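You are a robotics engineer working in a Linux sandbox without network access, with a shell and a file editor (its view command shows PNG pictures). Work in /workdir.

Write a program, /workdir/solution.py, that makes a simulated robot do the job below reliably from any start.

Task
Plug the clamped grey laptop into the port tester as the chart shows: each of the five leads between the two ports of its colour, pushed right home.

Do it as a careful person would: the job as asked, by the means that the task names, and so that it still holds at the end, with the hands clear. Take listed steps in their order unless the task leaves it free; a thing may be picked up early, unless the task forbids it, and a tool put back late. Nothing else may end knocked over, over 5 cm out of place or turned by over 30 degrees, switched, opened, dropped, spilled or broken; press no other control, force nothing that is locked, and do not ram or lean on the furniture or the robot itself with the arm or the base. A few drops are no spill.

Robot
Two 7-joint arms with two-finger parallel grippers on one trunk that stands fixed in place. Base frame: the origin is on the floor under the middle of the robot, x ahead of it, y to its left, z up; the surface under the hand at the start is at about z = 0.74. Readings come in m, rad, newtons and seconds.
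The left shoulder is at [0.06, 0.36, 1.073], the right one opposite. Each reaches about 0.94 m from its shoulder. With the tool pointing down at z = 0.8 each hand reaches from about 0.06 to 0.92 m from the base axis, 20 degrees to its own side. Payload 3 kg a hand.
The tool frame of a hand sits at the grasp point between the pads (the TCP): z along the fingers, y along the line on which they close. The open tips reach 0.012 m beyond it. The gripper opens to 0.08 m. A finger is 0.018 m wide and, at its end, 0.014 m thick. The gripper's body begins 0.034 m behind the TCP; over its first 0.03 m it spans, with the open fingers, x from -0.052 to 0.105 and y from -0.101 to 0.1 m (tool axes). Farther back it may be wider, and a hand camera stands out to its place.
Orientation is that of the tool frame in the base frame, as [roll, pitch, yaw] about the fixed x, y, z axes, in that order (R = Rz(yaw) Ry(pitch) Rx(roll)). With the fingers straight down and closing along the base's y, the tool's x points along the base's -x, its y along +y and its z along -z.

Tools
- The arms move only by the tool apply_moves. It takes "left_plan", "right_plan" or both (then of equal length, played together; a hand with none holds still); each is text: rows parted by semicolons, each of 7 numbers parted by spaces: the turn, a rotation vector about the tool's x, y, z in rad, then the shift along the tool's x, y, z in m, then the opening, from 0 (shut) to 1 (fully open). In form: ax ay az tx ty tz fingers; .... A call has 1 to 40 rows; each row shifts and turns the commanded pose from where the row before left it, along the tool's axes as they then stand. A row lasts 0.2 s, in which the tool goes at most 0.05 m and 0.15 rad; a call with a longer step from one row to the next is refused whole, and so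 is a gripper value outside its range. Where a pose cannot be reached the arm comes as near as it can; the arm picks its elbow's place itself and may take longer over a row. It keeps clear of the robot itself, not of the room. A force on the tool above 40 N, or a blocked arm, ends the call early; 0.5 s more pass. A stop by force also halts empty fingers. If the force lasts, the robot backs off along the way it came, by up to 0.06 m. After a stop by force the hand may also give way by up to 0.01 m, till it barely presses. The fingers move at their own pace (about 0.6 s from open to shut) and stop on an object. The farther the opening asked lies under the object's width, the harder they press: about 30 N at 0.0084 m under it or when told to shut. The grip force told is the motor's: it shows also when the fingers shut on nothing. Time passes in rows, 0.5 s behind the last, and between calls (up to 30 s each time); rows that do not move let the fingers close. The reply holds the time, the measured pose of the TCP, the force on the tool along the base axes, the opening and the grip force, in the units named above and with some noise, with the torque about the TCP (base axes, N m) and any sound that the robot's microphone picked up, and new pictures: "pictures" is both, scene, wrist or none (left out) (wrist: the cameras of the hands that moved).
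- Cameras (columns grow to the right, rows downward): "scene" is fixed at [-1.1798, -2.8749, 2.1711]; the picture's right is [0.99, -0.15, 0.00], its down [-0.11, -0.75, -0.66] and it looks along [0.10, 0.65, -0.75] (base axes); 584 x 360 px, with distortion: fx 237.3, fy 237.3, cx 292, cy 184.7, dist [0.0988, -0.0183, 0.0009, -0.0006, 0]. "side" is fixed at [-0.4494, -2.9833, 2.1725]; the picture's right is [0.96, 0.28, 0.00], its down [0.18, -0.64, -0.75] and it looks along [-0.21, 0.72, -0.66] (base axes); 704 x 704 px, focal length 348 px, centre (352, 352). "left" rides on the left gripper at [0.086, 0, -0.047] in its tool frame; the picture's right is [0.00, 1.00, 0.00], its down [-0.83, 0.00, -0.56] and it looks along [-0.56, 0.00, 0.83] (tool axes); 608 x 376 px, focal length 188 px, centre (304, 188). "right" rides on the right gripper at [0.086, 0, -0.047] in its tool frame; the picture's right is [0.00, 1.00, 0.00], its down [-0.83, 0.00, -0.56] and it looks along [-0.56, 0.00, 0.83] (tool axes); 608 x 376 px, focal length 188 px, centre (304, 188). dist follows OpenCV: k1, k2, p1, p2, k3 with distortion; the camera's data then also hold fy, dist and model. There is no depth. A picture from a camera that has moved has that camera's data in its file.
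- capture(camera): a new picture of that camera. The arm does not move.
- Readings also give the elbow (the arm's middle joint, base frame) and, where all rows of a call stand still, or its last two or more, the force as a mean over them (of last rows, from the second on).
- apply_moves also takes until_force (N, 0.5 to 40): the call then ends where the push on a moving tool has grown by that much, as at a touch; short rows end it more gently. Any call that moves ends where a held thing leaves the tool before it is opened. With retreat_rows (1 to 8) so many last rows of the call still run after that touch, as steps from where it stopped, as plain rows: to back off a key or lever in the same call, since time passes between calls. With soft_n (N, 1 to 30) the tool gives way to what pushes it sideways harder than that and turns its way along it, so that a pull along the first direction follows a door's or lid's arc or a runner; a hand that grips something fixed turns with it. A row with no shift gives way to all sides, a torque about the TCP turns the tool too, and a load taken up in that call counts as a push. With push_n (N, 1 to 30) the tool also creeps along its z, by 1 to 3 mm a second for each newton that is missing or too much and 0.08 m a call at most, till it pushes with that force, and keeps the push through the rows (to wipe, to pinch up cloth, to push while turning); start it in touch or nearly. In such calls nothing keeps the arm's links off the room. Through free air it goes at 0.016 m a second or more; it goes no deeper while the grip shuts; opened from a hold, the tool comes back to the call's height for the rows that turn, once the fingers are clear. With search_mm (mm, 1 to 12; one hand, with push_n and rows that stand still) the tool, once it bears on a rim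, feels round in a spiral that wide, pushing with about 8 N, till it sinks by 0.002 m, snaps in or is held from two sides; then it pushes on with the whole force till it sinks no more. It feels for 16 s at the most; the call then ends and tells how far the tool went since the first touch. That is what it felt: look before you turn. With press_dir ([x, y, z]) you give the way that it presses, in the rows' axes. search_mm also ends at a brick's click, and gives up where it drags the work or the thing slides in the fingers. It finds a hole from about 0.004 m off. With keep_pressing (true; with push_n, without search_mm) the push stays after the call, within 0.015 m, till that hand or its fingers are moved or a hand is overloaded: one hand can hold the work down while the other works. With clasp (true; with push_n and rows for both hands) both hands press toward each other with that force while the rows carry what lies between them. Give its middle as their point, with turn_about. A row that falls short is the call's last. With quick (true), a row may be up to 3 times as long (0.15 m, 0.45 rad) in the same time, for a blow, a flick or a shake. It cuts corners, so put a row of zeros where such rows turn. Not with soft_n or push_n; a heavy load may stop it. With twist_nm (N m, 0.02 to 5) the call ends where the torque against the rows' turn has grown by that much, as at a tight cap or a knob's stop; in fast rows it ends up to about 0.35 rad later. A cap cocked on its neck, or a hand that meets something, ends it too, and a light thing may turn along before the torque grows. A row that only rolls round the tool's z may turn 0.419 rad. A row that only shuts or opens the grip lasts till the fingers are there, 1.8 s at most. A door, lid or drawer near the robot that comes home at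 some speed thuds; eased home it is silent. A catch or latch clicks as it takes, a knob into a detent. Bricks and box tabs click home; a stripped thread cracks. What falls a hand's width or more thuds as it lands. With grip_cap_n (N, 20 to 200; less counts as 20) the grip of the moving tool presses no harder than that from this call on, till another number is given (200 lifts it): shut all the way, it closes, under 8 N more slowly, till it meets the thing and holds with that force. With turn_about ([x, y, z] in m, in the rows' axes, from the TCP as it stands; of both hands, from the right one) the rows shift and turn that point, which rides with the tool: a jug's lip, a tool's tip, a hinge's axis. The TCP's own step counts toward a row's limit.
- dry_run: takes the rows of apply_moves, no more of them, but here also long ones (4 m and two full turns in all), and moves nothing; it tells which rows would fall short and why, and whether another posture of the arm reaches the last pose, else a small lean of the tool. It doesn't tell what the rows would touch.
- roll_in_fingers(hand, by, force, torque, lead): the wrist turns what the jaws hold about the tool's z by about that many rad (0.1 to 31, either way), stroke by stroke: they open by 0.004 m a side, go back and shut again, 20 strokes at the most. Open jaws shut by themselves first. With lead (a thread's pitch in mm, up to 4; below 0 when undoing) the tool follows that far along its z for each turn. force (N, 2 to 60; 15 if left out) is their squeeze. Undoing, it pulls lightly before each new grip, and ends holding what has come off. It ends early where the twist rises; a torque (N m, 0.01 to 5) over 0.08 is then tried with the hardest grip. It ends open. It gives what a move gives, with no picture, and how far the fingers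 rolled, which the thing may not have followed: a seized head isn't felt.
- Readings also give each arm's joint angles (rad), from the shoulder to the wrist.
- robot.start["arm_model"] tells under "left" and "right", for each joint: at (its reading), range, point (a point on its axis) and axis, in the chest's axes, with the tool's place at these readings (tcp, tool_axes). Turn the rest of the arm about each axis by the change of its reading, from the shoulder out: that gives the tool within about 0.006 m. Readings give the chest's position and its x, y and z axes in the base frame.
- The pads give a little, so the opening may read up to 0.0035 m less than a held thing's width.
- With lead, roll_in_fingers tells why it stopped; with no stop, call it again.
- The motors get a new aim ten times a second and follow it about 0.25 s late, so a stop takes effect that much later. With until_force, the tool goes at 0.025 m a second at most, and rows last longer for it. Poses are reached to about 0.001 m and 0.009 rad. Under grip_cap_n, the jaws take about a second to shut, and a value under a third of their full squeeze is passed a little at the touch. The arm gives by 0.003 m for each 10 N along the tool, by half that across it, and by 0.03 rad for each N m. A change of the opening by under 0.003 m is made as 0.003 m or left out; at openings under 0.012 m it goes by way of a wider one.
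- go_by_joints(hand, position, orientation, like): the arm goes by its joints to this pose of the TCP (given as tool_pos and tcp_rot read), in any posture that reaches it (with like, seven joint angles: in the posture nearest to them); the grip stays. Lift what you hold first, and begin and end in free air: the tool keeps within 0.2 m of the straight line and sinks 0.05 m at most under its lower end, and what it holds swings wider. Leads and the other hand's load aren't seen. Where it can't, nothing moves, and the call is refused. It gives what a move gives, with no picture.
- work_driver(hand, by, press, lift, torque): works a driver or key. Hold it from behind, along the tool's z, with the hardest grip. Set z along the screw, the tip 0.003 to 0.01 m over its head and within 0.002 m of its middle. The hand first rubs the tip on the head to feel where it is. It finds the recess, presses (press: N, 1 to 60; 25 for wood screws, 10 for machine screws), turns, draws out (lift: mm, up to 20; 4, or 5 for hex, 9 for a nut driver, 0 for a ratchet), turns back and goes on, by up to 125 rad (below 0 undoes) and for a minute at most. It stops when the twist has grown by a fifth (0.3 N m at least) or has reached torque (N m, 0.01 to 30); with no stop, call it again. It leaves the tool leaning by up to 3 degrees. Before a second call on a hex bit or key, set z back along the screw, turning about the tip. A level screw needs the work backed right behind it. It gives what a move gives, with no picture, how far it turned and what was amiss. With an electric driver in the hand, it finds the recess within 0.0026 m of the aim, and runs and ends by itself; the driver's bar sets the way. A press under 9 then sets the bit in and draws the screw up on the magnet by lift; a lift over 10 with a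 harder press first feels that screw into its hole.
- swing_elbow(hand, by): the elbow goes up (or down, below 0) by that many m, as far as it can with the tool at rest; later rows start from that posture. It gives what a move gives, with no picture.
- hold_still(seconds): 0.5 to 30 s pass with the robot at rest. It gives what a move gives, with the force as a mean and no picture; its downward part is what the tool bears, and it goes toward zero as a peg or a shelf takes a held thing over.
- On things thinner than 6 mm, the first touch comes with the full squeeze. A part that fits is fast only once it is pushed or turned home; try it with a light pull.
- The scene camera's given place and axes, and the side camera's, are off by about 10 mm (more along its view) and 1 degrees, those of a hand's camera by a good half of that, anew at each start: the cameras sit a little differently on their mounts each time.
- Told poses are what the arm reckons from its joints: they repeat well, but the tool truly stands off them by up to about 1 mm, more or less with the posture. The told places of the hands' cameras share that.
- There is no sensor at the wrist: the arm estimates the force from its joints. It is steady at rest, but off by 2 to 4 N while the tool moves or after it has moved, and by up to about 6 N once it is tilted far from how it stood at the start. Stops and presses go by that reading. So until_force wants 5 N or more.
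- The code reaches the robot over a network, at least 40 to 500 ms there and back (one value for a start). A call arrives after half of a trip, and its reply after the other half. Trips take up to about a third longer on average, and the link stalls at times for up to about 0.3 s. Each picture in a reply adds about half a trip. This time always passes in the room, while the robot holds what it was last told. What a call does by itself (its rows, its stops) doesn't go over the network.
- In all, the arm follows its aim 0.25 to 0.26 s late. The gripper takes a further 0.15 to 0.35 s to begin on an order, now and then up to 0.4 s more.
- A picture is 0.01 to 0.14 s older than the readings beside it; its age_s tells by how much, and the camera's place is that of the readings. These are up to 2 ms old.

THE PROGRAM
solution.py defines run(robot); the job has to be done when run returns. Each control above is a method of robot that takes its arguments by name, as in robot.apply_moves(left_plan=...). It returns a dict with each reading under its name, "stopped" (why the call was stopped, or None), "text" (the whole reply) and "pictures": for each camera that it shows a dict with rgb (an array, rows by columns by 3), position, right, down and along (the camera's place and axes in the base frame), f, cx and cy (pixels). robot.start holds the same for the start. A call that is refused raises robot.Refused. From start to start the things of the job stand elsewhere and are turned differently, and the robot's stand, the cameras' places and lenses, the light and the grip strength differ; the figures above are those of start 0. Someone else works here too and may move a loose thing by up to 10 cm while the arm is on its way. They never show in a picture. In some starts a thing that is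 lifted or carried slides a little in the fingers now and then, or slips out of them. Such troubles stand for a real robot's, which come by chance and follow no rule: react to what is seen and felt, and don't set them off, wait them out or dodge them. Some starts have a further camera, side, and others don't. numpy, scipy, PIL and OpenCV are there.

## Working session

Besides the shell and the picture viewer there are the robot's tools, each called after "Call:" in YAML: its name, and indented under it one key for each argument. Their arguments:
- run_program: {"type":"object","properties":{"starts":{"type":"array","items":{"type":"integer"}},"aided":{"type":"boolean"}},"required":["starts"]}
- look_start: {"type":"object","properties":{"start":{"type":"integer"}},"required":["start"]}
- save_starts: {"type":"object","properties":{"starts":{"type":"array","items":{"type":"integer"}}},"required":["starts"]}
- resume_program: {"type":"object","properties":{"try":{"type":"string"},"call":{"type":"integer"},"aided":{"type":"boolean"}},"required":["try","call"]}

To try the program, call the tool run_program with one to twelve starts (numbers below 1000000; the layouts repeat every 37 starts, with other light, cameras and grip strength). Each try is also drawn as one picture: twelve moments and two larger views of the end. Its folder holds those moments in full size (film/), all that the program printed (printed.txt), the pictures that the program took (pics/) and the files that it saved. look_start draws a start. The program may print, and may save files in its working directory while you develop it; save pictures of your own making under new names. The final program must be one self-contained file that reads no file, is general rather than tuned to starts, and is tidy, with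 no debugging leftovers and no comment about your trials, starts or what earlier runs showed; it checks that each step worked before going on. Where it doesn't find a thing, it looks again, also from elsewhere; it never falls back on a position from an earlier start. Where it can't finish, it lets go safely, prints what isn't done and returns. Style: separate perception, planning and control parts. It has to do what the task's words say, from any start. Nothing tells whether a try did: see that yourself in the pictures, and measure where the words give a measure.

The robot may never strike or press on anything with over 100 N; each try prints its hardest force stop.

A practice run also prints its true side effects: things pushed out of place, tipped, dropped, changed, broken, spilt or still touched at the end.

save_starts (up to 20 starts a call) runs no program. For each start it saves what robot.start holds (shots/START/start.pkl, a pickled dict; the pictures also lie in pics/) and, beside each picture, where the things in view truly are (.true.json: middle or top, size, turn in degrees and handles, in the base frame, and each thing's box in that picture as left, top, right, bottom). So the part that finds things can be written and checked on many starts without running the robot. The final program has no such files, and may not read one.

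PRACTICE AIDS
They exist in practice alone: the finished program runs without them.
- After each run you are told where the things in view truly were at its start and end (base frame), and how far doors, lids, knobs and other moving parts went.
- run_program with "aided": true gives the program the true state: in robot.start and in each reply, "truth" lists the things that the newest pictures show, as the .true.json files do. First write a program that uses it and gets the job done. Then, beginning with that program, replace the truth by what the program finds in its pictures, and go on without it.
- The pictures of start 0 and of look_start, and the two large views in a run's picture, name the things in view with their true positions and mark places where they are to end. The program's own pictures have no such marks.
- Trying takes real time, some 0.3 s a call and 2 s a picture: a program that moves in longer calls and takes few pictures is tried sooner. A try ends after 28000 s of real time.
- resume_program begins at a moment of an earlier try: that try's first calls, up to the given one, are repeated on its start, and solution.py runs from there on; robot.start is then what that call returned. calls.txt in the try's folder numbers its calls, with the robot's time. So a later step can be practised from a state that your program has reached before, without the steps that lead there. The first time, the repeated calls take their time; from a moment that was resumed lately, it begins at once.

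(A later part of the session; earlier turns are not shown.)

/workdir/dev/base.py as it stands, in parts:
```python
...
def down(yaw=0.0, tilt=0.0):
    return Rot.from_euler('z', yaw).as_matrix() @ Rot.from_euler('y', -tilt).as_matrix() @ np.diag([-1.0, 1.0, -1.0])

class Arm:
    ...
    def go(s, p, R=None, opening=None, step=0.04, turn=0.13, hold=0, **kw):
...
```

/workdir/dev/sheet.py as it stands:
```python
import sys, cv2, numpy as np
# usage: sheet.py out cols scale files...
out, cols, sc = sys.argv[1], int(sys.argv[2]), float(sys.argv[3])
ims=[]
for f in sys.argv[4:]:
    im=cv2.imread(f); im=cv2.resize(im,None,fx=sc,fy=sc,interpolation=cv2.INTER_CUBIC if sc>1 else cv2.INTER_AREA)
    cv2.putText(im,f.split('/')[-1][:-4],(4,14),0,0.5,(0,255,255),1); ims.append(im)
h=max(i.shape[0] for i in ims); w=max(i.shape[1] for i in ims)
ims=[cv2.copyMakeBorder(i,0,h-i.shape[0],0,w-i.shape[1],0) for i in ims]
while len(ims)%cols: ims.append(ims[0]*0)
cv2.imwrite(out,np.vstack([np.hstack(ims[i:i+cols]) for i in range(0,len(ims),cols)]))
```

View /workdir/view/a.png

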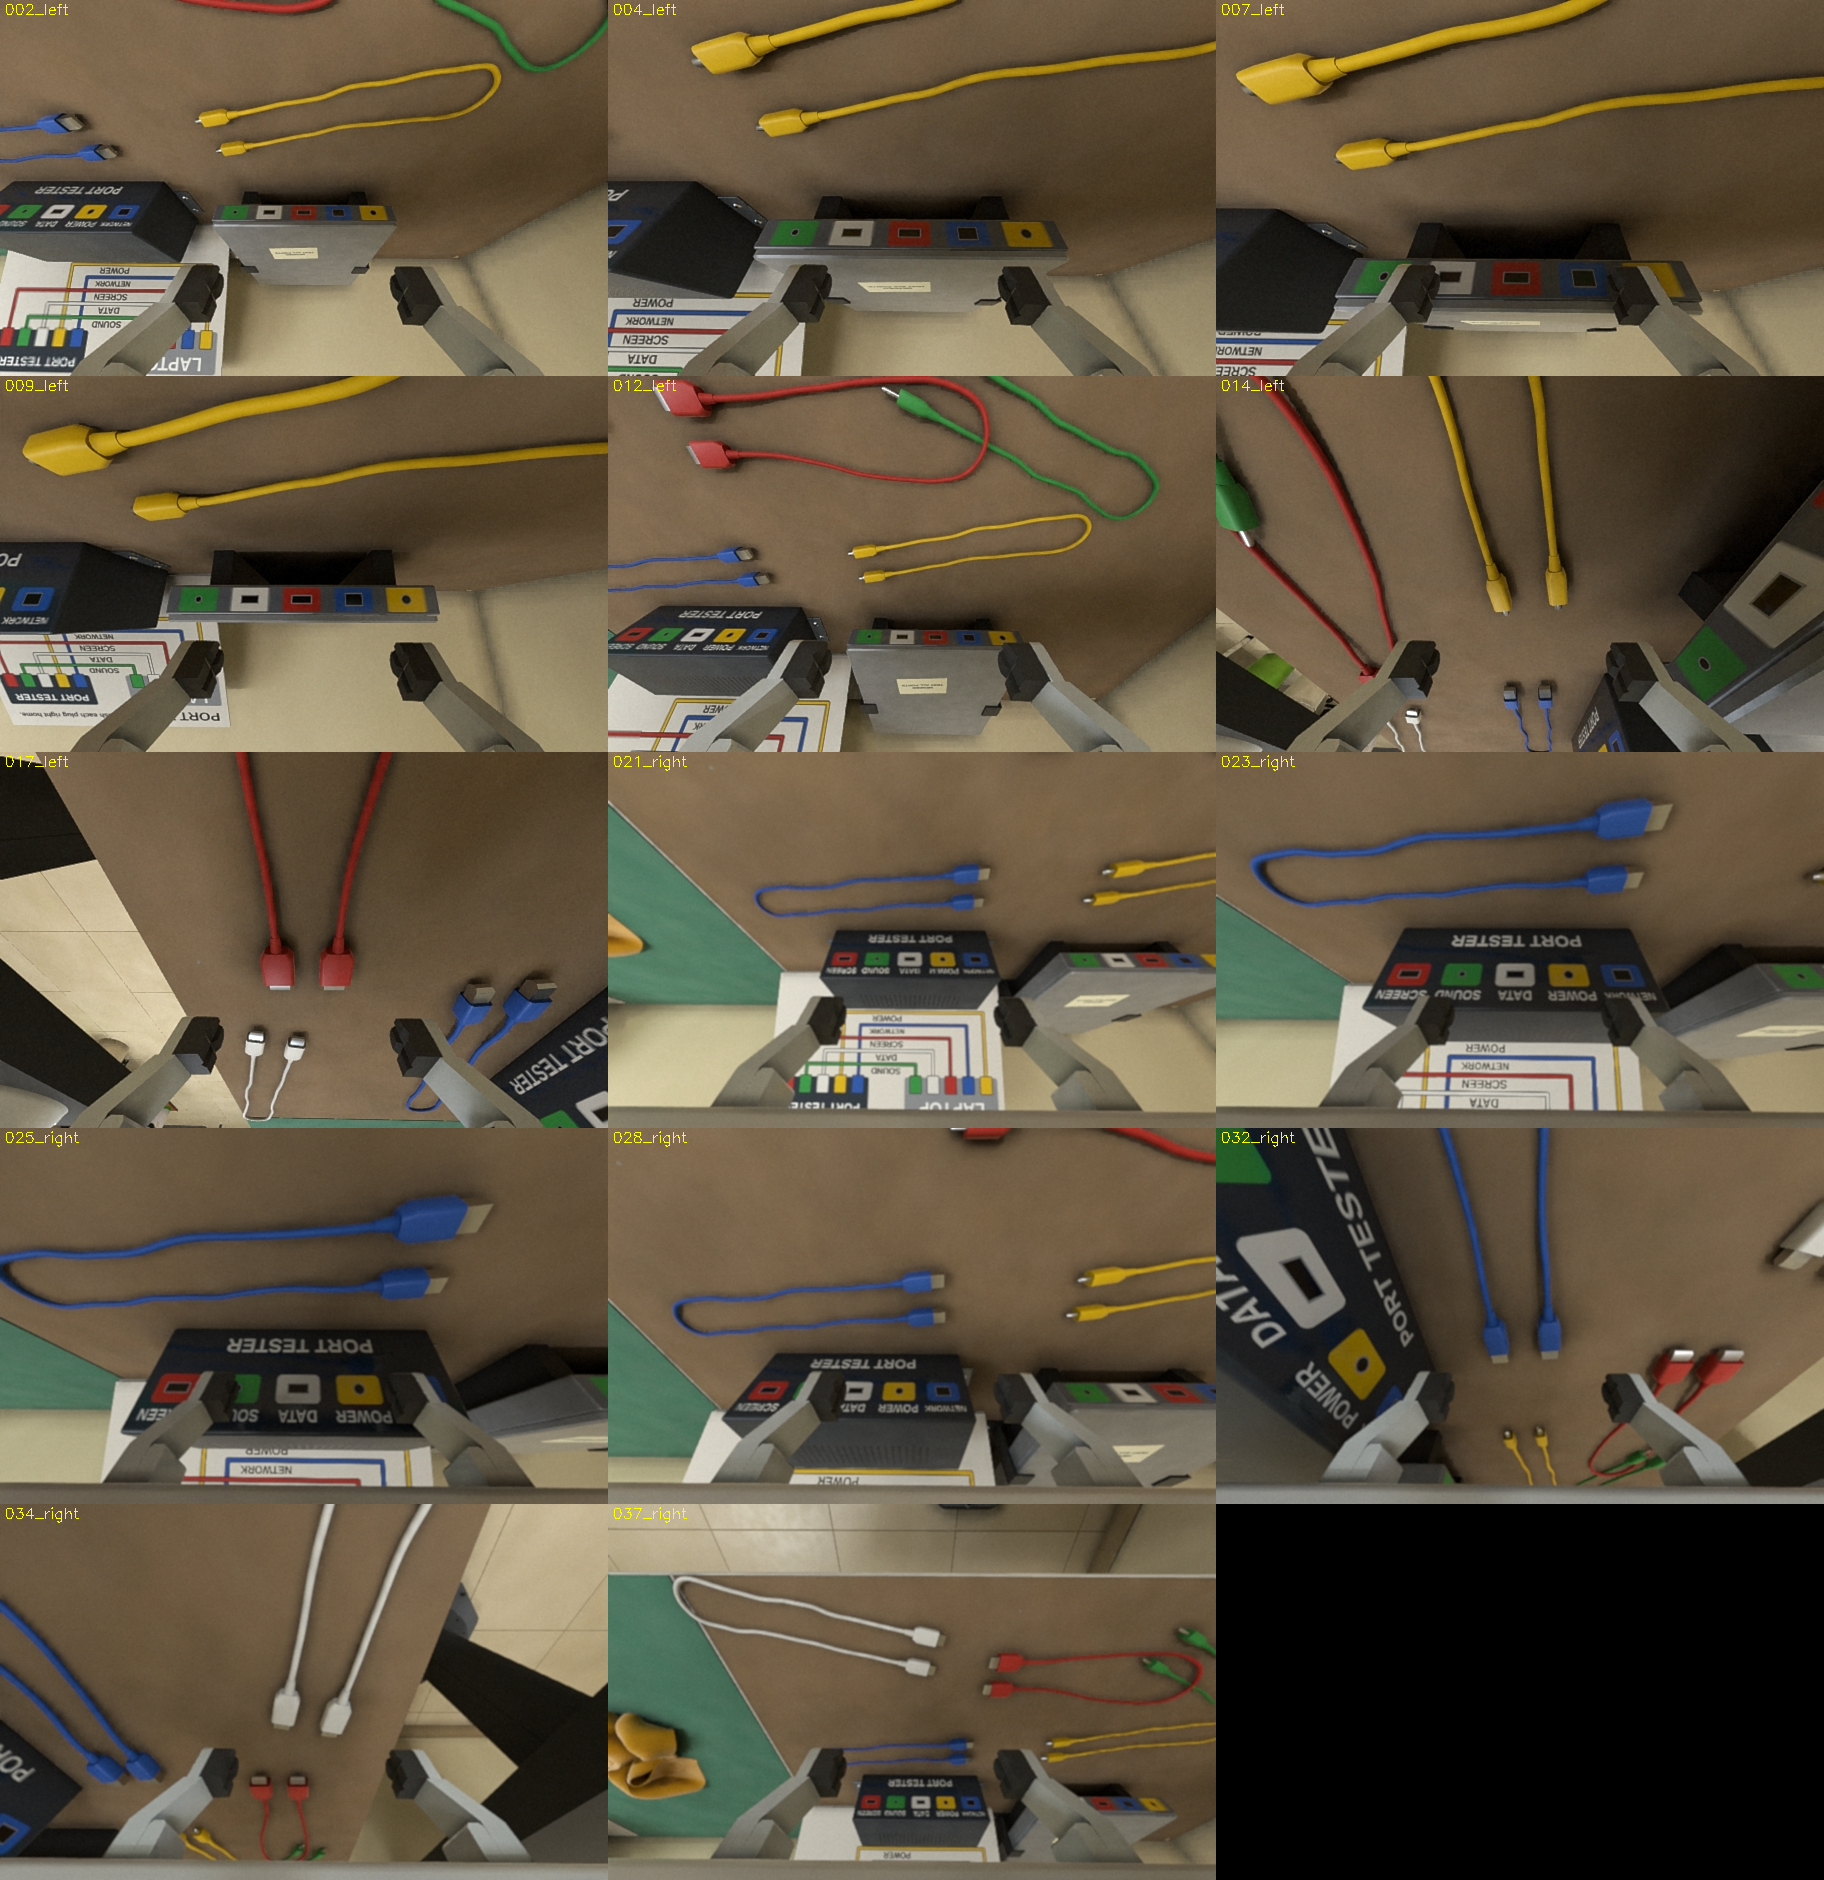

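View /workdir/runs/004_start0/film.png

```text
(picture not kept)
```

```bash
cd /workdir; python3 - <<'E'
import cv2, numpy as np
P='runs/004_start0/pics/'
def crop(f,x0,y0,x1,y1,s): return cv2.resize(cv2.imread(P+f+'.png')[y0:y1,x0:x1],None,fx=s,fy=s,interpolation=cv2.INTER_CUBIC)
a=crop('007_left',120,220,490,340,4)
b=crop('009_left',120,170,490,290,4)
c=crop('025_right',110,200,480,320,4)
d=np.hstack([crop('017_left',220,160,405,310,4),crop('014_left',230,150,415,300,4)])
cv2.imwrite('view/a.png',np.vstack([a,b,c,d]))
E
```

```text
(no output)
```

View /workdir/view/a.png

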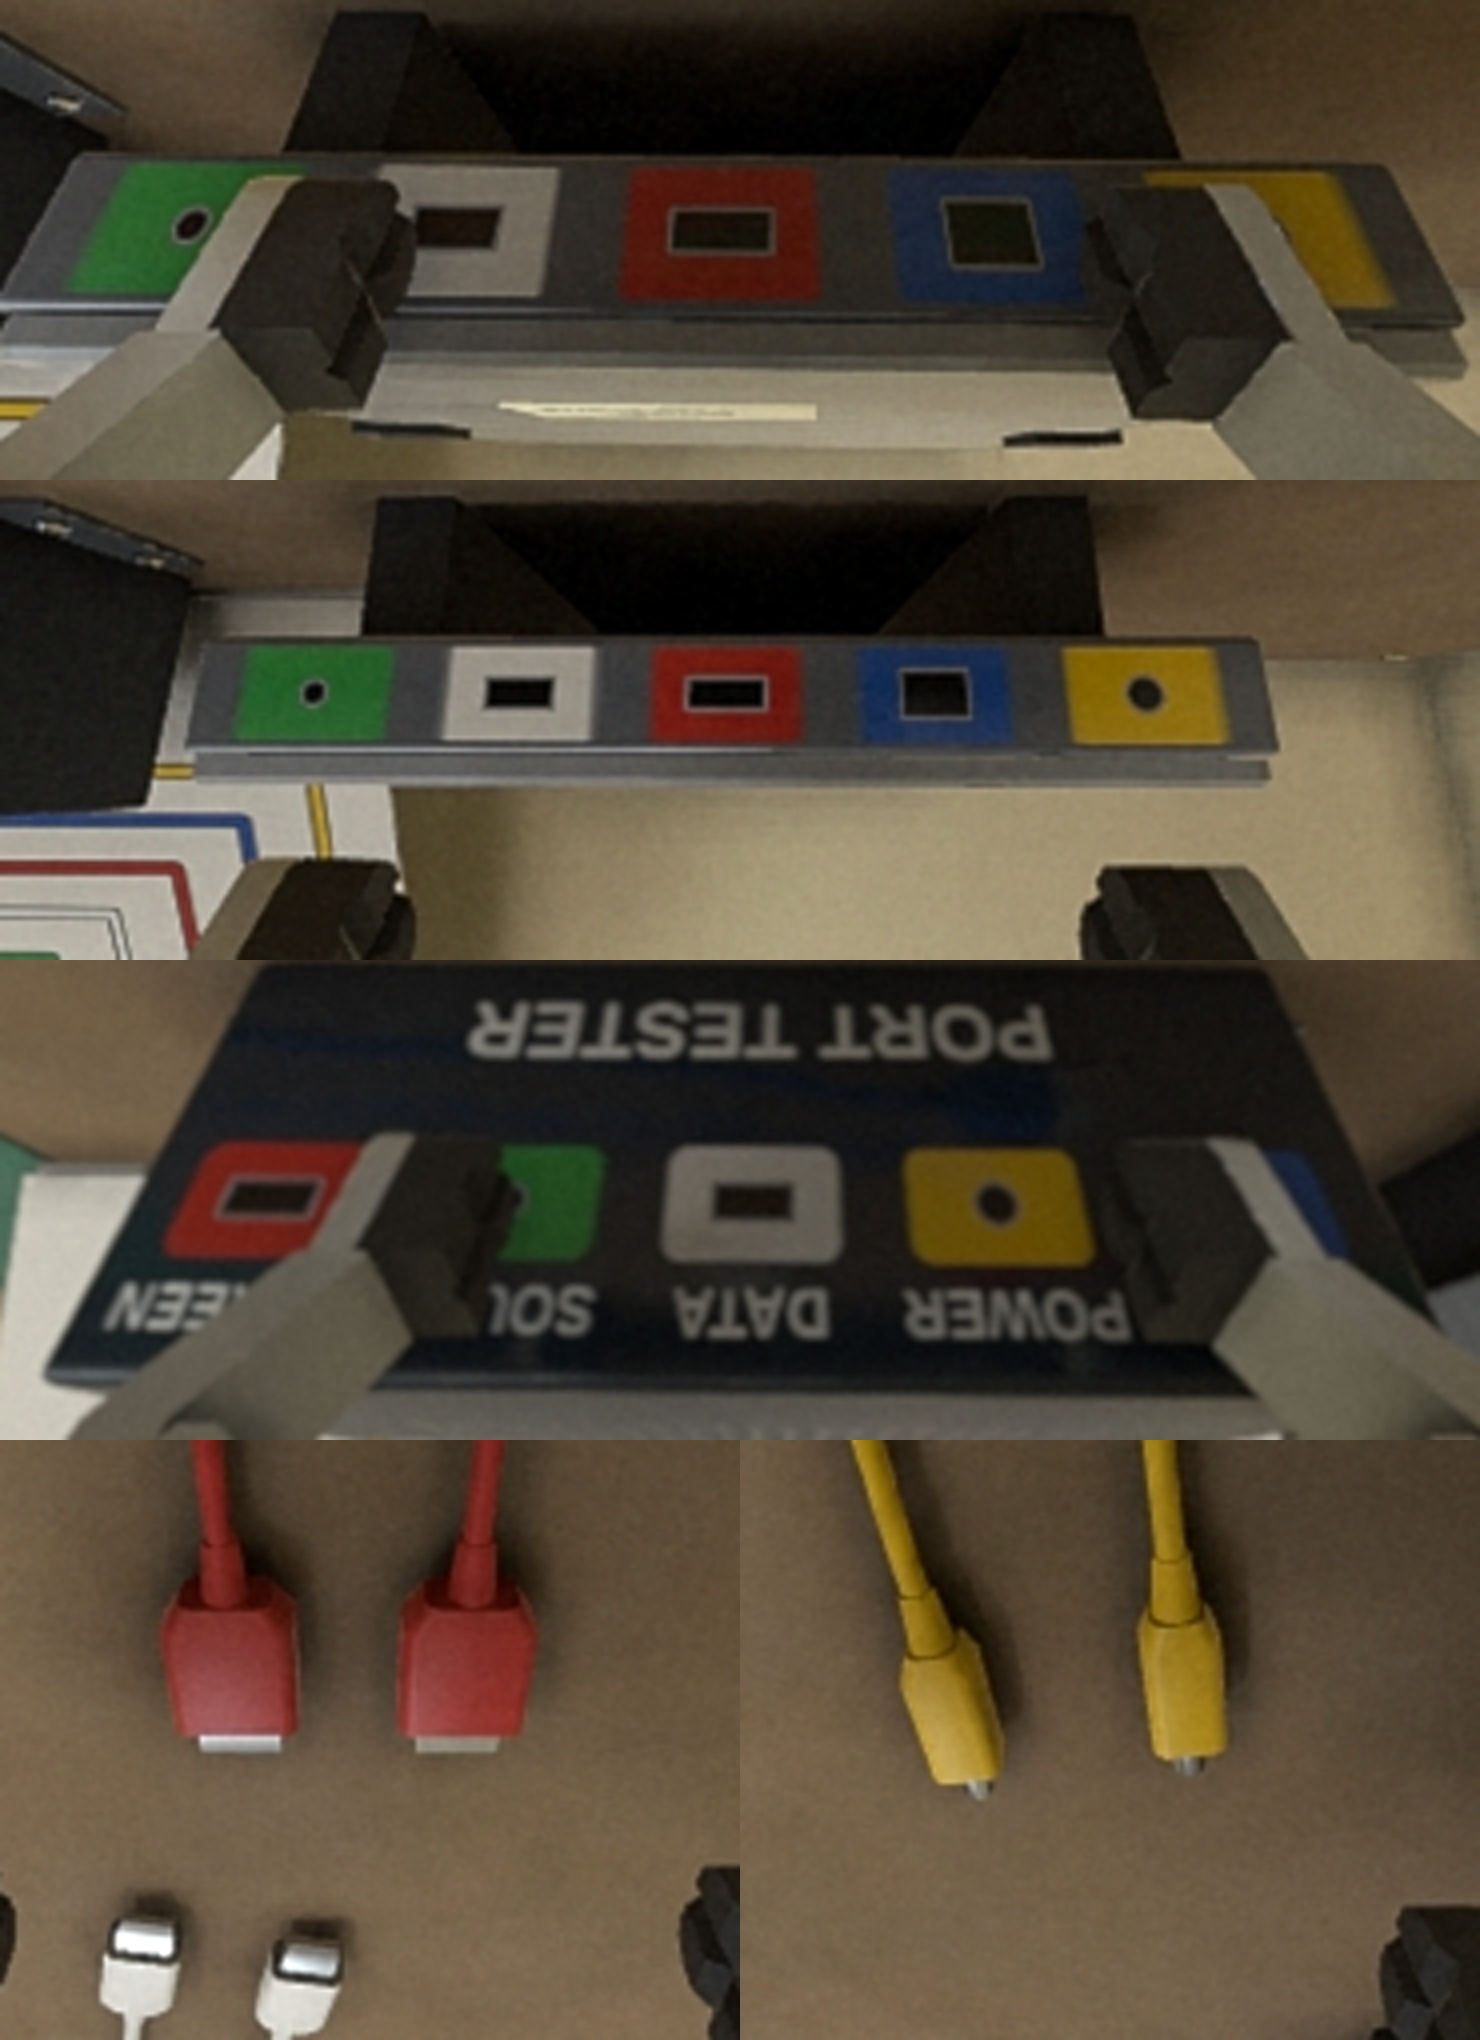

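```bash
cd /workdir; python3 - <<'E'
import json, numpy as np, collections
S=collections.defaultdict(set)
for s in range(37):
    for c in ['side','scene','left','right']:
        for t in json.load(open(f'shots/{s}/pics/000_{c}.true.json'))['things']:
            if 'plug' in t['name']: S[t['name']].add((tuple(t['size']),t['tilt'],tuple(t['foot_top_z'])))
            elif 'lead' not in t['name']: S[t['name']].add(json.dumps({k:v for k,v in t.items() if k not in('box','name')}))
for k,v in S.items():
    print(k)
    for a in sorted(v)[:12]: print('   ',a)
import pickle
d=pickle.load(open('runs/004_start0/shots.pkl','rb'))
print(d[0].keys()); print(d[0]['truth']); print(d[0]['text'])
E
python3 - <<'E'
import pickle, numpy as np, cv2
tiles=[]
for s in range(37):
    d=pickle.load(open(f'/workdir/shots/{s}/start.pkl','rb'))
    X,Y=np.meshgrid(np.arange(0.86,0.55,-0.002),np.arange(0.40,-0.34,-0.002),indexing='ij')
    acc=[]
    for c in ['left','right']:
        p=d['pictures'][c]; P=np.stack([X,Y,X*0+0.795],-1)-p['position']
        z=P@p['along']; u=P@p['right']/z*p['f']+p['cx']; v=P@p['down']/z*p['f']+p['cy']
        acc.append(cv2.remap(p['rgb'],u.astype('f4'),v.astype('f4'),cv2.INTER_LINEAR))
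    im=acc[0].copy(); im[:,200:]=acc[1][:,200:]; im=im[:,:,::-1].copy()
    cv2.putText(im,str(s),(2,12),0,0.45,(255,255,255),1); tiles.append(im)
while len(tiles)%4: tiles.append(tiles[0]*0)
cv2.imwrite('/workdir/view/a.png',np.vstack([np.hstack(tiles[i:i+4]) for i in range(0,len(tiles),4)]))
E
```

```text
yellow power plug
    ((0.012, 0.011, 0.046), 84, (0.739, 0.755))
    ((0.012, 0.011, 0.046), 88, (0.74, 0.752))
    ((0.012, 0.011, 0.046), 89, (0.74, 0.751))
    ((0.012, 0.011, 0.046), 90, (0.74, 0.751))
blue network plug
    ((0.015, 0.014, 0.047), 89, (0.74, 0.754))
    ((0.015, 0.014, 0.047), 89, (0.74, 0.755))
    ((0.015, 0.014, 0.047), 90, (0.74, 0.754))
    ((0.015, 0.014, 0.047), 94, (0.739, 0.756))
red screen plug
    ((0.021, 0.011, 0.045), 90, (0.74, 0.751))
white data plug
    ((0.017, 0.01, 0.045), 88, (0.74, 0.751))
    ((0.017, 0.01, 0.045), 90, (0.74, 0.75))
green sound plug
    ((0.01, 0.01, 0.048), 87, (0.739, 0.752))
    ((0.01, 0.01, 0.048), 90, (0.739, 0.752))
    ((0.01, 0.01, 0.048), 90, (0.74, 0.75))
    ((0.01, 0.01, 0.048), 91, (0.74, 0.751))
port test chart
    {"centre": [0.786, -0.235, 0.873], "size": [0.42, 0.193, 0.265], "yaw": -90.0, "tilt": 0, "foot_top_z": [0.74, 1.005]}
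    {"centre": [0.797, -0.125, 0.873], "size": [0.42, 0.193, 0.265], "yaw": -90.0, "tilt": 0, "foot_top_z": [0.74, 1.005]}
    {"centre": [0.797, -0.175, 0.873], "size": [0.42, 0.193, 0.265], "yaw": -90.0, "tilt": 0, "foot_top_z": [0.74, 1.005]}
    {"centre": [0.797, -0.225, 0.873], "size": [0.42, 0.193, 0.265], "yaw": -90.0, "tilt": 0, "foot_top_z": [0.74, 1.005]}
    {"centre": [0.835, -0.131, 0.873], "size": [0.42, 0.193, 0.265], "yaw": -91.0, "tilt": 0, "foot_top_z": [0.74, 1.005]}
    {"centre": [0.84, -0.126, 0.873], "size": [0.42, 0.193, 0.265], "yaw": -91.0, "tilt": 0, "foot_top_z": [0.74, 1.005]}
    {"centre": [0.84, -0.186, 0.873], "size": [0.42, 0.193, 0.265], "yaw": -91.0, "tilt": 0, "foot_top_z": [0.74, 1.005]}
    {"centre": [0.841, -0.232, 0.873], "size": [0.42, 0.193, 0.265], "yaw": -90.0, "tilt": 0, "foot_top_z": [0.74, 1.005]}
    {"centre": [0.847, -0.075, 0.873], "size": [0.42, 0.193, 0.265], "yaw": -90.0, "tilt": 0, "foot_top_z": [0.74, 1.005]}
    {"centre": [0.847, -0.125, 0.873], "size": [0.42, 0.193, 0.265], "yaw": -90.0, "tilt": 0, "foot_top_z": [0.74, 1.005]}
    {"centre": [0.847, -0.175, 0.873], "size": [0.42, 0.193, 0.265], "yaw": -90.0, "tilt": 0, "foot_top_z": [0.74, 1.005]}
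    {"centre": [0.847, -0.225, 0.873], "size": [0.42, 0.193, 0.265], "yaw": -90.0, "tilt": 0, "foot_top_z": [0.74, 1.005]}
yellow cloth
    {"centre": [0.516, -0.645, 0.755], "corners": [[0.434, -0.669, 0.748], [0.598, -0.762, 0.745], [0.624, -0.629, 0.751], [0.458, -0.562, 0.747]], "top_z": 0.792, "own_corners": [[0.474, -0.6, 0.741], [0.434, -0.669, 0.748], [0.614, -0.723, 0.741], [0.539, -0.583, 0.741]], "lies_open": 0.3}
    {"centre": [0.566, -0.595, 0.755], "corners": [[0.484, -0.619, 0.748], [0.648, -0.712, 0.745], [0.674, -0.579, 0.751], [0.508, -0.512, 0.747]], "top_z": 0.792, "own_corners": [[0.524, -0.55, 0.741], [0.484, -0.619, 0.748], [0.664, -0.673, 0.741], [0.589, -0.533, 0.741]], "lies_open": 0.3}
dict_keys(['stopped', 'text', 'taken', 'truth', 'pictures'])
[{'name': 'yellow power lead', 'centre': [0.622, 0.183, 0.743], 'corners': [[0.591, 0.283, 0.742], [0.625, 0.062, 0.745], [0.662, 0.069, 0.745], [0.62, 0.286, 0.742]], 'top_z': 0.746}, {'name': 'yellow power plug', 'centre': [0.666, 0.049, 0.745], 'size': [0.012, 0.011, 0.046], 'yaw': -170.0, 'tilt': 90, 'foot_top_z': [0.74, 0.751]}, {'name': 'yellow power plug', 'centre': [0.628, 0.042, 0.745], 'size': [0.012, 0.011, 0.046], 'yaw': -170.0, 'tilt': 90, 'foot_top_z': [0.74, 0.751]}, {'name': 'blue network lead', 'centre': [0.669, -0.258, 0.743], 'corners': [[0.636, -0.141, 0.747], [0.665, -0.365, 0.742], [0.697, -0.362, 0.742], [0.674, -0.137, 0.747]], 'top_z': 0.748}, {'name': 'blue network plug', 'centre': [0.671, -0.115, 0.747], 'size': [0.015, 0.014, 0.047], 'yaw': 7.0, 'tilt': 90, 'foot_top_z': [0.74, 0.754]}, {'name': 'blue network plug', 'centre': [0.633, -0.12, 0.747], 'size': [0.015, 0.014, 0.047], 'yaw': 7.0, 'tilt': 90, 'foot_top_z': [0.74, 0.754]}, {'name': 'red screen lead', 'centre': [0.514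, 0.058, 0.743], 'corners': [[0.491, -0.06, 0.745], [0.529, -0.06, 0.745], [0.543, 0.15, 0.745], [0.498, 0.153, 0.745]], 'top_z': 0.747}, {'name': 'red screen plug', 'centre': [0.529, -0.08, 0.745], 'size': [0.021, 0.011, 0.045], 'yaw': -180.0, 'tilt': 90, 'foot_top_z': [0.74, 0.751]}, {'name': 'red screen plug', 'centre': [0.491, -0.08, 0.745], 'size': [0.021, 0.011, 0.045], 'yaw': -180.0, 'tilt': 90, 'foot_top_z': [0.74, 0.751]}, {'name': 'white data lead', 'centre': [0.449, -0.322, 0.743], 'corners': [[0.411, -0.424, 0.742], [0.44, -0.429, 0.742], [0.493, -0.21, 0.745], [0.456, -0.202, 0.745]], 'top_z': 0.745}, {'name': 'white data plug', 'centre': [0.498, -0.19, 0.745], 'size': [0.017, 0.01, 0.045], 'yaw': -12.0, 'tilt': 90, 'foot_top_z': [0.74, 0.75]}, {'name': 'white data plug', 'centre': [0.461, -0.182, 0.745], 'size': [0.017, 0.01, 0.045], 'yaw': -12.0, 'tilt': 90, 'foot_top_z': [0.74, 0.75]}, {'name': 'green sound lead', 'centre': [0.533, 0.234, 0.742], 'corners': [[0.468, 0.131, 0.745], [0.503, 0.117, 0.745], [0.589, 0.321, 0.742], [0.561, 0.334, 0.742]], 'top_z': 0.745}, {'name': 'green sound plug', 'centre': [0.495, 0.096, 0.745], 'size': [0.01, 0.01, 0.048], 'yaw': 157.0, 'tilt': 90, 'foot_top_z': [0.74, 0.75]}, {'name': 'green sound plug', 'centre': [0.46, 0.111, 0.745], 'size': [0.01, 0.01, 0.048], 'yaw': 157.0, 'tilt': 90, 'foot_top_z': [0.74, 0.75]}]
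taken
```

View /workdir/view/a.png

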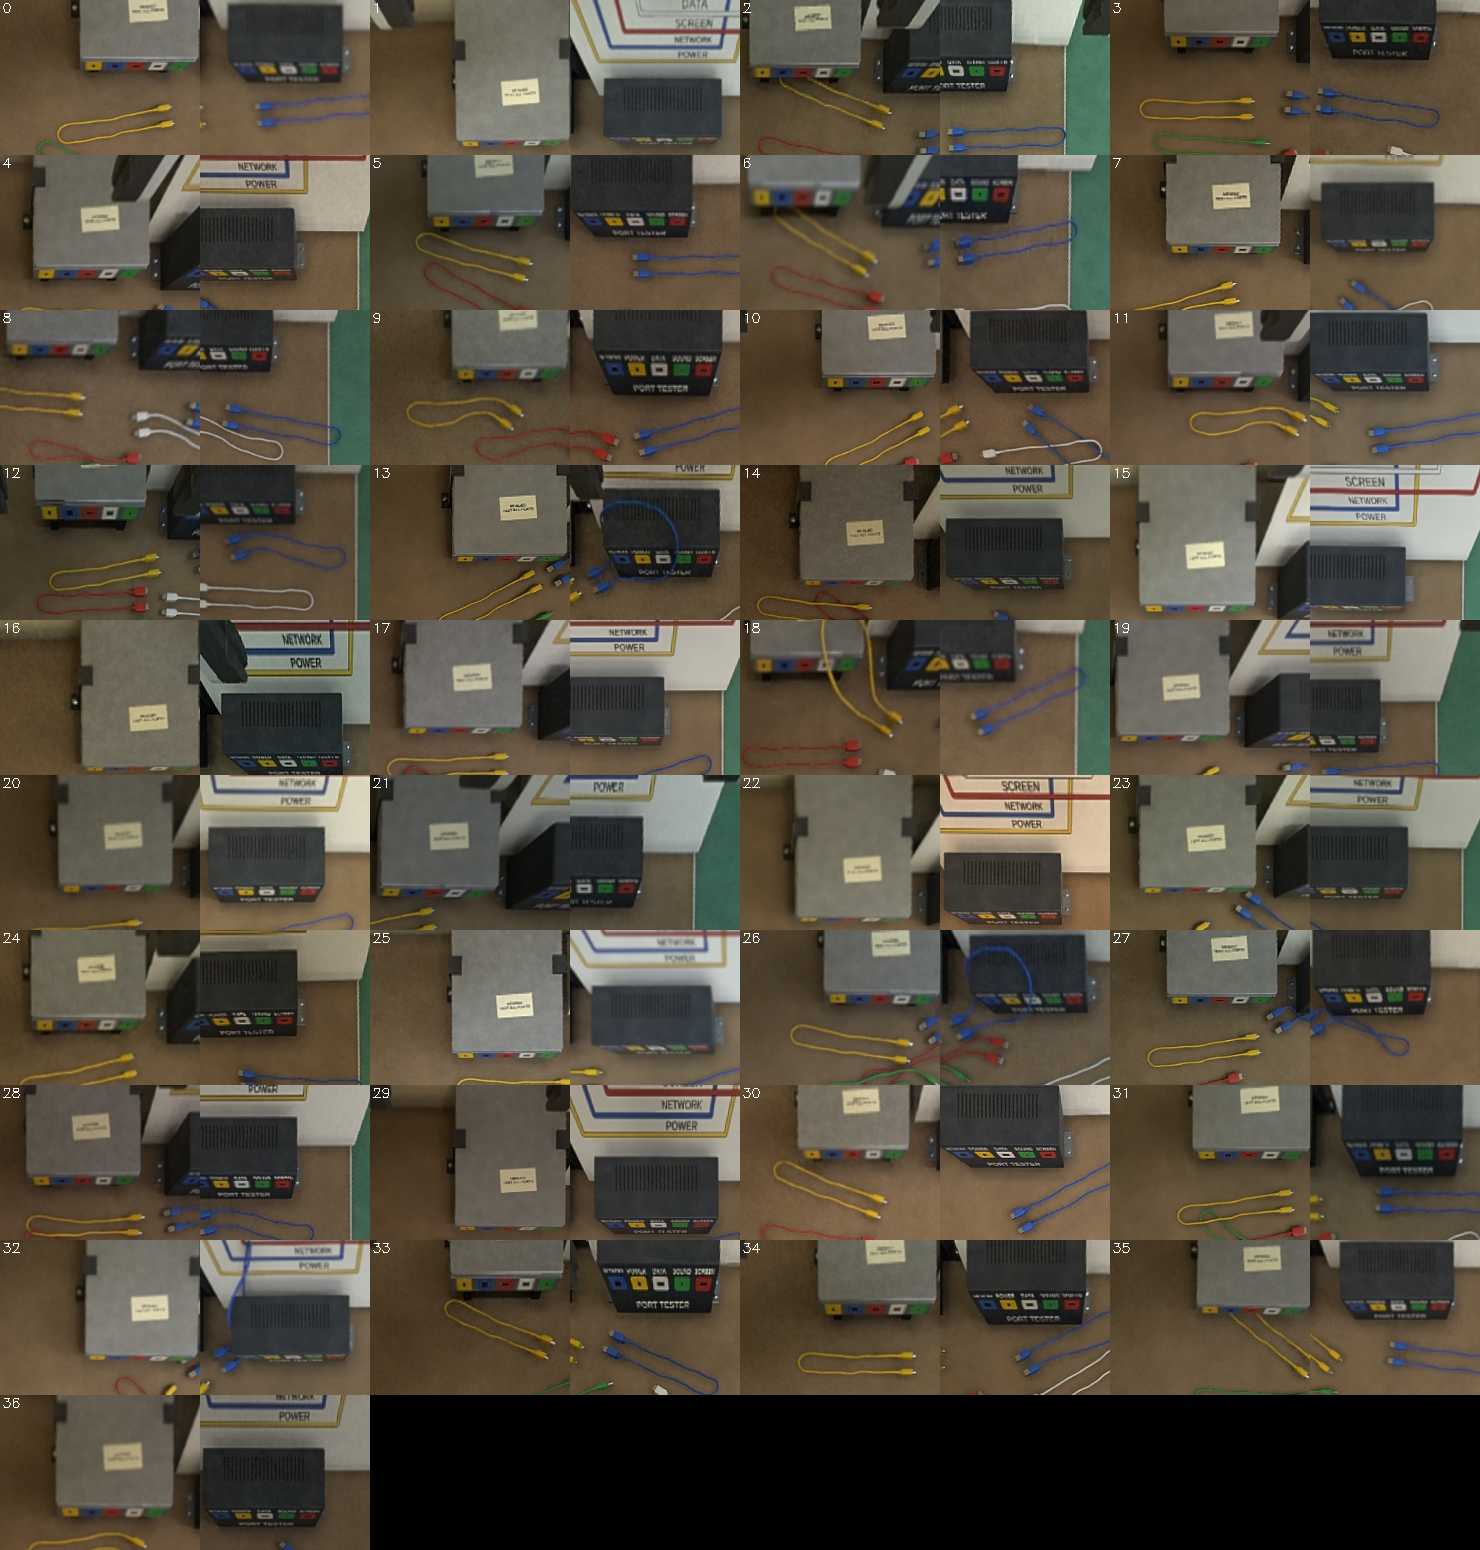

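```bash
cd /workdir; cat > dev/colstat.py <<'E'
import json, pickle, numpy as np, cv2, collections
S=collections.defaultdict(list)
for s in range(37):
    d=pickle.load(open(f'shots/{s}/start.pkl','rb'))
    for c in ['left','right']:
        p=d['pictures'][c]; im=p['rgb'].astype(float)
        def proj(P):
            P=np.array(P)-p['position']; z=P@p['along']; return P@p['right']/z*p['f']+p['cx'], P@p['down']/z*p['f']+p['cy']
        T=[t for t in json.load(open(f'shots/{s}/pics/000_{c}.true.json'))['things'] if 'plug' in t['name'] and 'box' in t]
        if not T: continue
        tab=np.median(np.vstack([im[max(0,t['box'][1]-15):t['box'][3]+15,max(0,t['box'][0]-15):t['box'][2]+15].reshape(-1,3) for t in T]),0)
        S['table'].append(tab)
        for t in T:
            l,tp,r,b=t['box']
            if tp<=0 or l<=0 or r>=607: continue
            px=cv2.GaussianBlur(im,(0,0),1)[tp:b,l:r].reshape(-1,3)
            n=t['name'].split()[0]
            R,G,B=(px/tab).T
            sc={'red':R-G,'green':G-R,'blue':B-R,'yellow':G-B,'white':np.minimum(R,np.minimum(G,B))}[n]
            k=np.argsort(-sc)[:max(3,len(sc)//10)]
            S[n].append(px[k].mean(0)); S[n+'_rel'].append(np.log(px[k].mean(0)/tab))
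np.set_printoptions(precision=2,suppress=True,linewidth=200)
for k,v in sorted(S.items()):
    v=np.array(v); print(k,len(v),*[np.percentile(v,q,axis=0) for q in (1,50,99)])
    if not k.endswith('rel'):
        h=cv2.cvtColor((v/255).astype('f4')[None],cv2.COLOR_RGB2HSV)[0]; h[:,0]=(h[:,0]+60)%360-60; print('   hsv',*[np.percentile(h,q,axis=0) for q in (0,5,50,95,100)])
E
python3 dev/colstat.py
cat dev/base.py > solution.py; cat >> solution.py <<'E'

def run(robot):
    L, R = Arm(robot,'left'), Arm(robot,'right')
    shots=[]
    def snap(a):
        r=robot.capture(camera=a.side); shots.append((a.side,r['pictures'][a.side],L.last,R.last))
    t0=time.time()
    # port views
    for p,yaw,tilt in [([0.64,0.13,0.86],0,0.5),([0.66,0.08,0.84],0.6,0.4),([0.66,0.18,0.84],-0.6,0.4),([0.66,0.13,0.85],0,0.0),([0.66,0.13,0.84],0,0.75),([0.62,0.0,0.86],0,0.5)]:
        L.go(p,down(yaw,tilt),hold=1); snap(L)
    L.go([0.55,0.3,1.0],down(0,0),hold=1)
    for p,yaw,tilt in [([0.64,-0.17,0.86],0,0.5),([0.66,-0.22,0.85],0.6,0.4),([0.66,-0.12,0.85],-0.6,0.4),([0.66,-0.17,0.86],0,0.0),([0.66,-0.17,0.84],0,0.75),([0.62,-0.02,0.86],0,0.5)]:
        R.go(p,down(yaw,tilt),hold=1); snap(R)
    R.go([0.55,-0.2,0.95],down(np.pi/2,0.6),hold=1)
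    L.go([0.55,0.05,0.90],down(0,0),hold=1); snap(R)
    L.go([0.55,0.05,0.90],down(0,0),opening=0.02,hold=4); snap(R); snap(L)
    L.go([0.55,0.0,0.90],down(-np.pi/2,0),hold=1); snap(R)
    L.go([0.55,0.08,0.90],down(np.pi/2,0),hold=1); snap(R)
    L.go([0.55,0.03,0.92],down(0,0),opening=0.0,hold=4); snap(R); snap(L)
    print(robot.dry_run(left_plan='0 0 0 0 0 0.1 1; 0 0 0 -0.6 0 0 1'))
    print('real',time.time()-t0)
    pickle.dump(shots,open('shots.pkl','wb'))
E
```

```text
blue 148 [33.57 56.68 97.27] [ 49.83  74.81 131.83] [ 79.46 112.52 181.78]
   hsv [218.12   0.03   0.37] [218.82   0.53   0.41] [220.76   0.63   0.52] [222.82   0.69   0.66] [230.91   0.71   0.74]
blue_rel 148 [-0.97 -0.28  0.61] [-0.71 -0.07  0.79] [-0.31  0.18  0.91]
green 93 [46.45 99.03 46.42] [ 58.59 118.53  59.51] [ 93.42 158.71  94.45]
   hsv [112.09   0.41   0.38] [115.38   0.46   0.4 ] [120.91   0.52   0.46] [128.6    0.57   0.57] [132.78   0.59   0.63]
green_rel 93 [-0.66  0.29 -0.11] [-0.52  0.4   0.01] [-0.31  0.5   0.23]
red 119 [115.19  34.07  25.89] [146.37  47.21  38.66] [180.85  67.63  61.1 ]
   hsv [1.98 0.64 0.45] [3.04 0.66 0.49] [4.97 0.73 0.57] [6.34 0.78 0.69] [7.   0.81 0.71]
red_rel 119 [ 0.31 -0.64 -0.58] [ 0.39 -0.53 -0.44] [ 0.47 -0.32 -0.14]
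table 74 [79.38 62.92 44.  ] [100.5  82.   60. ] [128.54 107.27  83.27]
   hsv [28.42  0.28  0.29] [29.26  0.31  0.32] [33.    0.4   0.39] [38.14  0.46  0.49] [42.86  0.52  0.51]
white 105 [150.18 148.74 139.45] [189.17 187.68 178.3 ] [247.48 250.54 246.39]
   hsv [25.91  0.01  0.58] [32.43  0.02  0.67] [48.96  0.07  0.74] [181.09   0.14   0.94] [196.6    0.19   0.99]
white_rel 105 [0.59 0.77 1.02] [0.67 0.85 1.1 ] [0.74 0.93 1.18]
yellow 146 [132.9  104.42  12.41] [169.44 135.72  28.66] [220.97 179.33  48.91]
   hsv [42.6   0.75  0.51] [43.67  0.76  0.54] [46.16  0.82  0.66] [49.79  0.89  0.83] [52.79  0.91  0.87]
yellow_rel 146 [ 0.35  0.32 -1.29] [ 0.53  0.52 -0.73] [ 0.65  0.64 -0.43]
```

Call:
run_program:
  starts: [0]

```text
start 0: the program ran to its end; ended at 69 s after 39 calls; force stops 0; side effects: none; picture: runs/005_start0/film.png
truly, at the start (base frame, m): yellow power lead middle [0.622, 0.183, 0.743]; yellow power plug middle [0.666, 0.049, 0.745], turned -170.0 degrees; yellow power plug middle [0.628, 0.042, 0.745], turned -170.0 degrees; blue network lead middle [0.669, -0.258, 0.743]; blue network plug middle [0.671, -0.115, 0.747], turned 7.0 degrees; blue network plug middle [0.633, -0.12, 0.747], turned 7.0 degrees; red screen lead middle [0.514, 0.058, 0.743]; red screen plug middle [0.529, -0.08, 0.745], turned -180.0 degrees; red screen plug middle [0.491, -0.08, 0.745], turned -180.0 degrees; white data lead middle [0.449, -0.322, 0.743]; white data plug middle [0.498, -0.19, 0.745], turned -12.0 degrees; white data plug middle [0.461, -0.182, 0.745], turned -12.0 degrees; green sound lead middle [0.533, 0.234, 0.742]; green sound plug middle [0.495, 0.096, 0.745], turned 157.0 degrees; green sound plug middle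 [0.46, 0.111, 0.745], turned 157.0 degrees
truly, at the end (base frame, m): yellow power lead middle [0.622, 0.183, 0.743]; yellow power plug middle [0.666, 0.049, 0.745], turned -170.0 degrees; yellow power plug middle [0.628, 0.042, 0.745], turned -170.0 degrees; blue network lead middle [0.669, -0.258, 0.743]; blue network plug middle [0.671, -0.115, 0.747], turned 7.0 degrees; blue network plug middle [0.633, -0.12, 0.747], turned 7.0 degrees; red screen lead middle [0.514, 0.058, 0.743]; red screen plug middle [0.529, -0.08, 0.745], turned -180.0 degrees; red screen plug middle [0.491, -0.08, 0.745], turned -180.0 degrees; white data lead middle [0.449, -0.322, 0.743]; white data plug middle [0.498, -0.19, 0.745], turned -12.0 degrees; white data plug middle [0.461, -0.182, 0.745], turned -12.0 degrees; green sound lead middle [0.533, 0.234, 0.742]; green sound plug middle [0.495, 0.096, 0.745], turned 157.0 degrees; green sound plug middle [0.46, 0.111, 0.745], turned 157.0 degrees; port test chart middle [0.947, -0.225, 0.873], turned -90.0 degrees
left t 2.0 err [-0.2  0.3  0.3] rot [ 0.0032  0.003  -0.0019] F [-0.7  0.3  2.4] w 0.08 None
left t 4.7 err [-0.6  0.2  0.3] rot [ 0.0016  0.0035 -0.    ] F [0.2 0.5 0.2] w 0.08 None
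left t 8.5 err [-0.1  0.3  0.5] rot [-0.0024 -0.0044 -0.0004] F [-1.3  0.8  0.4] w 0.08 None
left t 11.5 err [-0.3  0.2  0.1] rot [0.0036 0.     0.0006] F [-1.3  0.7  1.5] w 0.08 None
left t 14.9 err [-0.4  0.2  0.4] rot [0.0012 0.003  0.0027] F [-0.6  1.5 -2.1] w 0.08 None
left t 17.7 err [-0.3 -0.1  0.6] rot [ 0.0004 -0.001  -0.0002] F [1.  2.7 0.4] w 0.08 None
left t 21.2 err [-1.1  0.4  0.1] rot [-0.0016 -0.002  -0.0036] F [-1.3 -1.7  0.5] w 0.08 None
right t 23.7 err [-0.8 -0.3  0.1] rot [ 0.0014 -0.002  -0.0008] F [1.1 0.6 1.1] w 0.08 None
right t 26.6 err [ 0.2 -0.9 -0.1] rot [ 0.0016  0.0035 -0.002 ] F [ 0.3 -0.1  1.8] w 0.08 None
right t 30.4 err [-0.4 -0.2 -0.1] rot [-0.0003  0.0002  0.0012] F [ 2.1 -1.2  1.5] w 0.08 None
right t 33.3 err [-0.5 -0.8  0. ] rot [-0.0036 -0.002   0.0004] F [1.5 1.7 0.5] w 0.08 None
right t 37.1 err [-0.1 -0.6  0. ] rot [-0.0012  0.001  -0.0027] F [0.5 0.2 2.2] w 0.08 None
right t 39.6 err [ 0.2 -0.2  0.2] rot [-0.0004  0.001   0.0004] F [-1.2  0.5 -0.2] w 0.08 None
right t 44.7 err [0.  0.2 0.2] rot [ 0.002  -0.0021 -0.0047] F [-0.3 -0.8  0.5] w 0.08 None
left t 47.2 err [-0.4  0.  -0.8] rot [ 0.0006 -0.002  -0.0036] F [-1.7  1.7  1. ] w 0.08 None
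left t 50.3 err [-0.2  0.5 -0.6] rot [ 0.0006 -0.002  -0.0036] F [-1.3  0.9  1. ] w 0.0195 None
left t 55.1 err [-0.6  0.1 -0.2] rot [ 0.002  -0.0016  0.0002] F [-2.1 -1.5  0.5] w 0.0195 None
left t 62.0 err [-0.4  0.8 -0.6] rot [ 0.     -0.0016  0.0018] F [-1.9 -0.6 -0.2] w 0.0195 None
left t 66.9 err [-0.1  0.2 -0.5] rot [-0.0056 -0.003   0.0036] F [-1.3  0.   0.3] w 0.0 None
{'stopped': None, 'text': 'left hand would fall short: row 2 (row 2: the arm is stretched; short by 0.354 m and 0.0 rad; no clear posture reaches the last pose from here)', 'left hand would fall short': 'row 2 (row 2: the arm is stretched; short by 0.354 m and 0.0 rad; no clear posture reaches the last pose from here)', 'pictures': {}}
real 36.64125037193298
```

```bash
cd /workdir; python3 dev/sheet.py view/a.png 3 1 $(ls runs/005_start0/pics/*.png | grep -v /000_ | tail -7)
```

```text
(no output)
```

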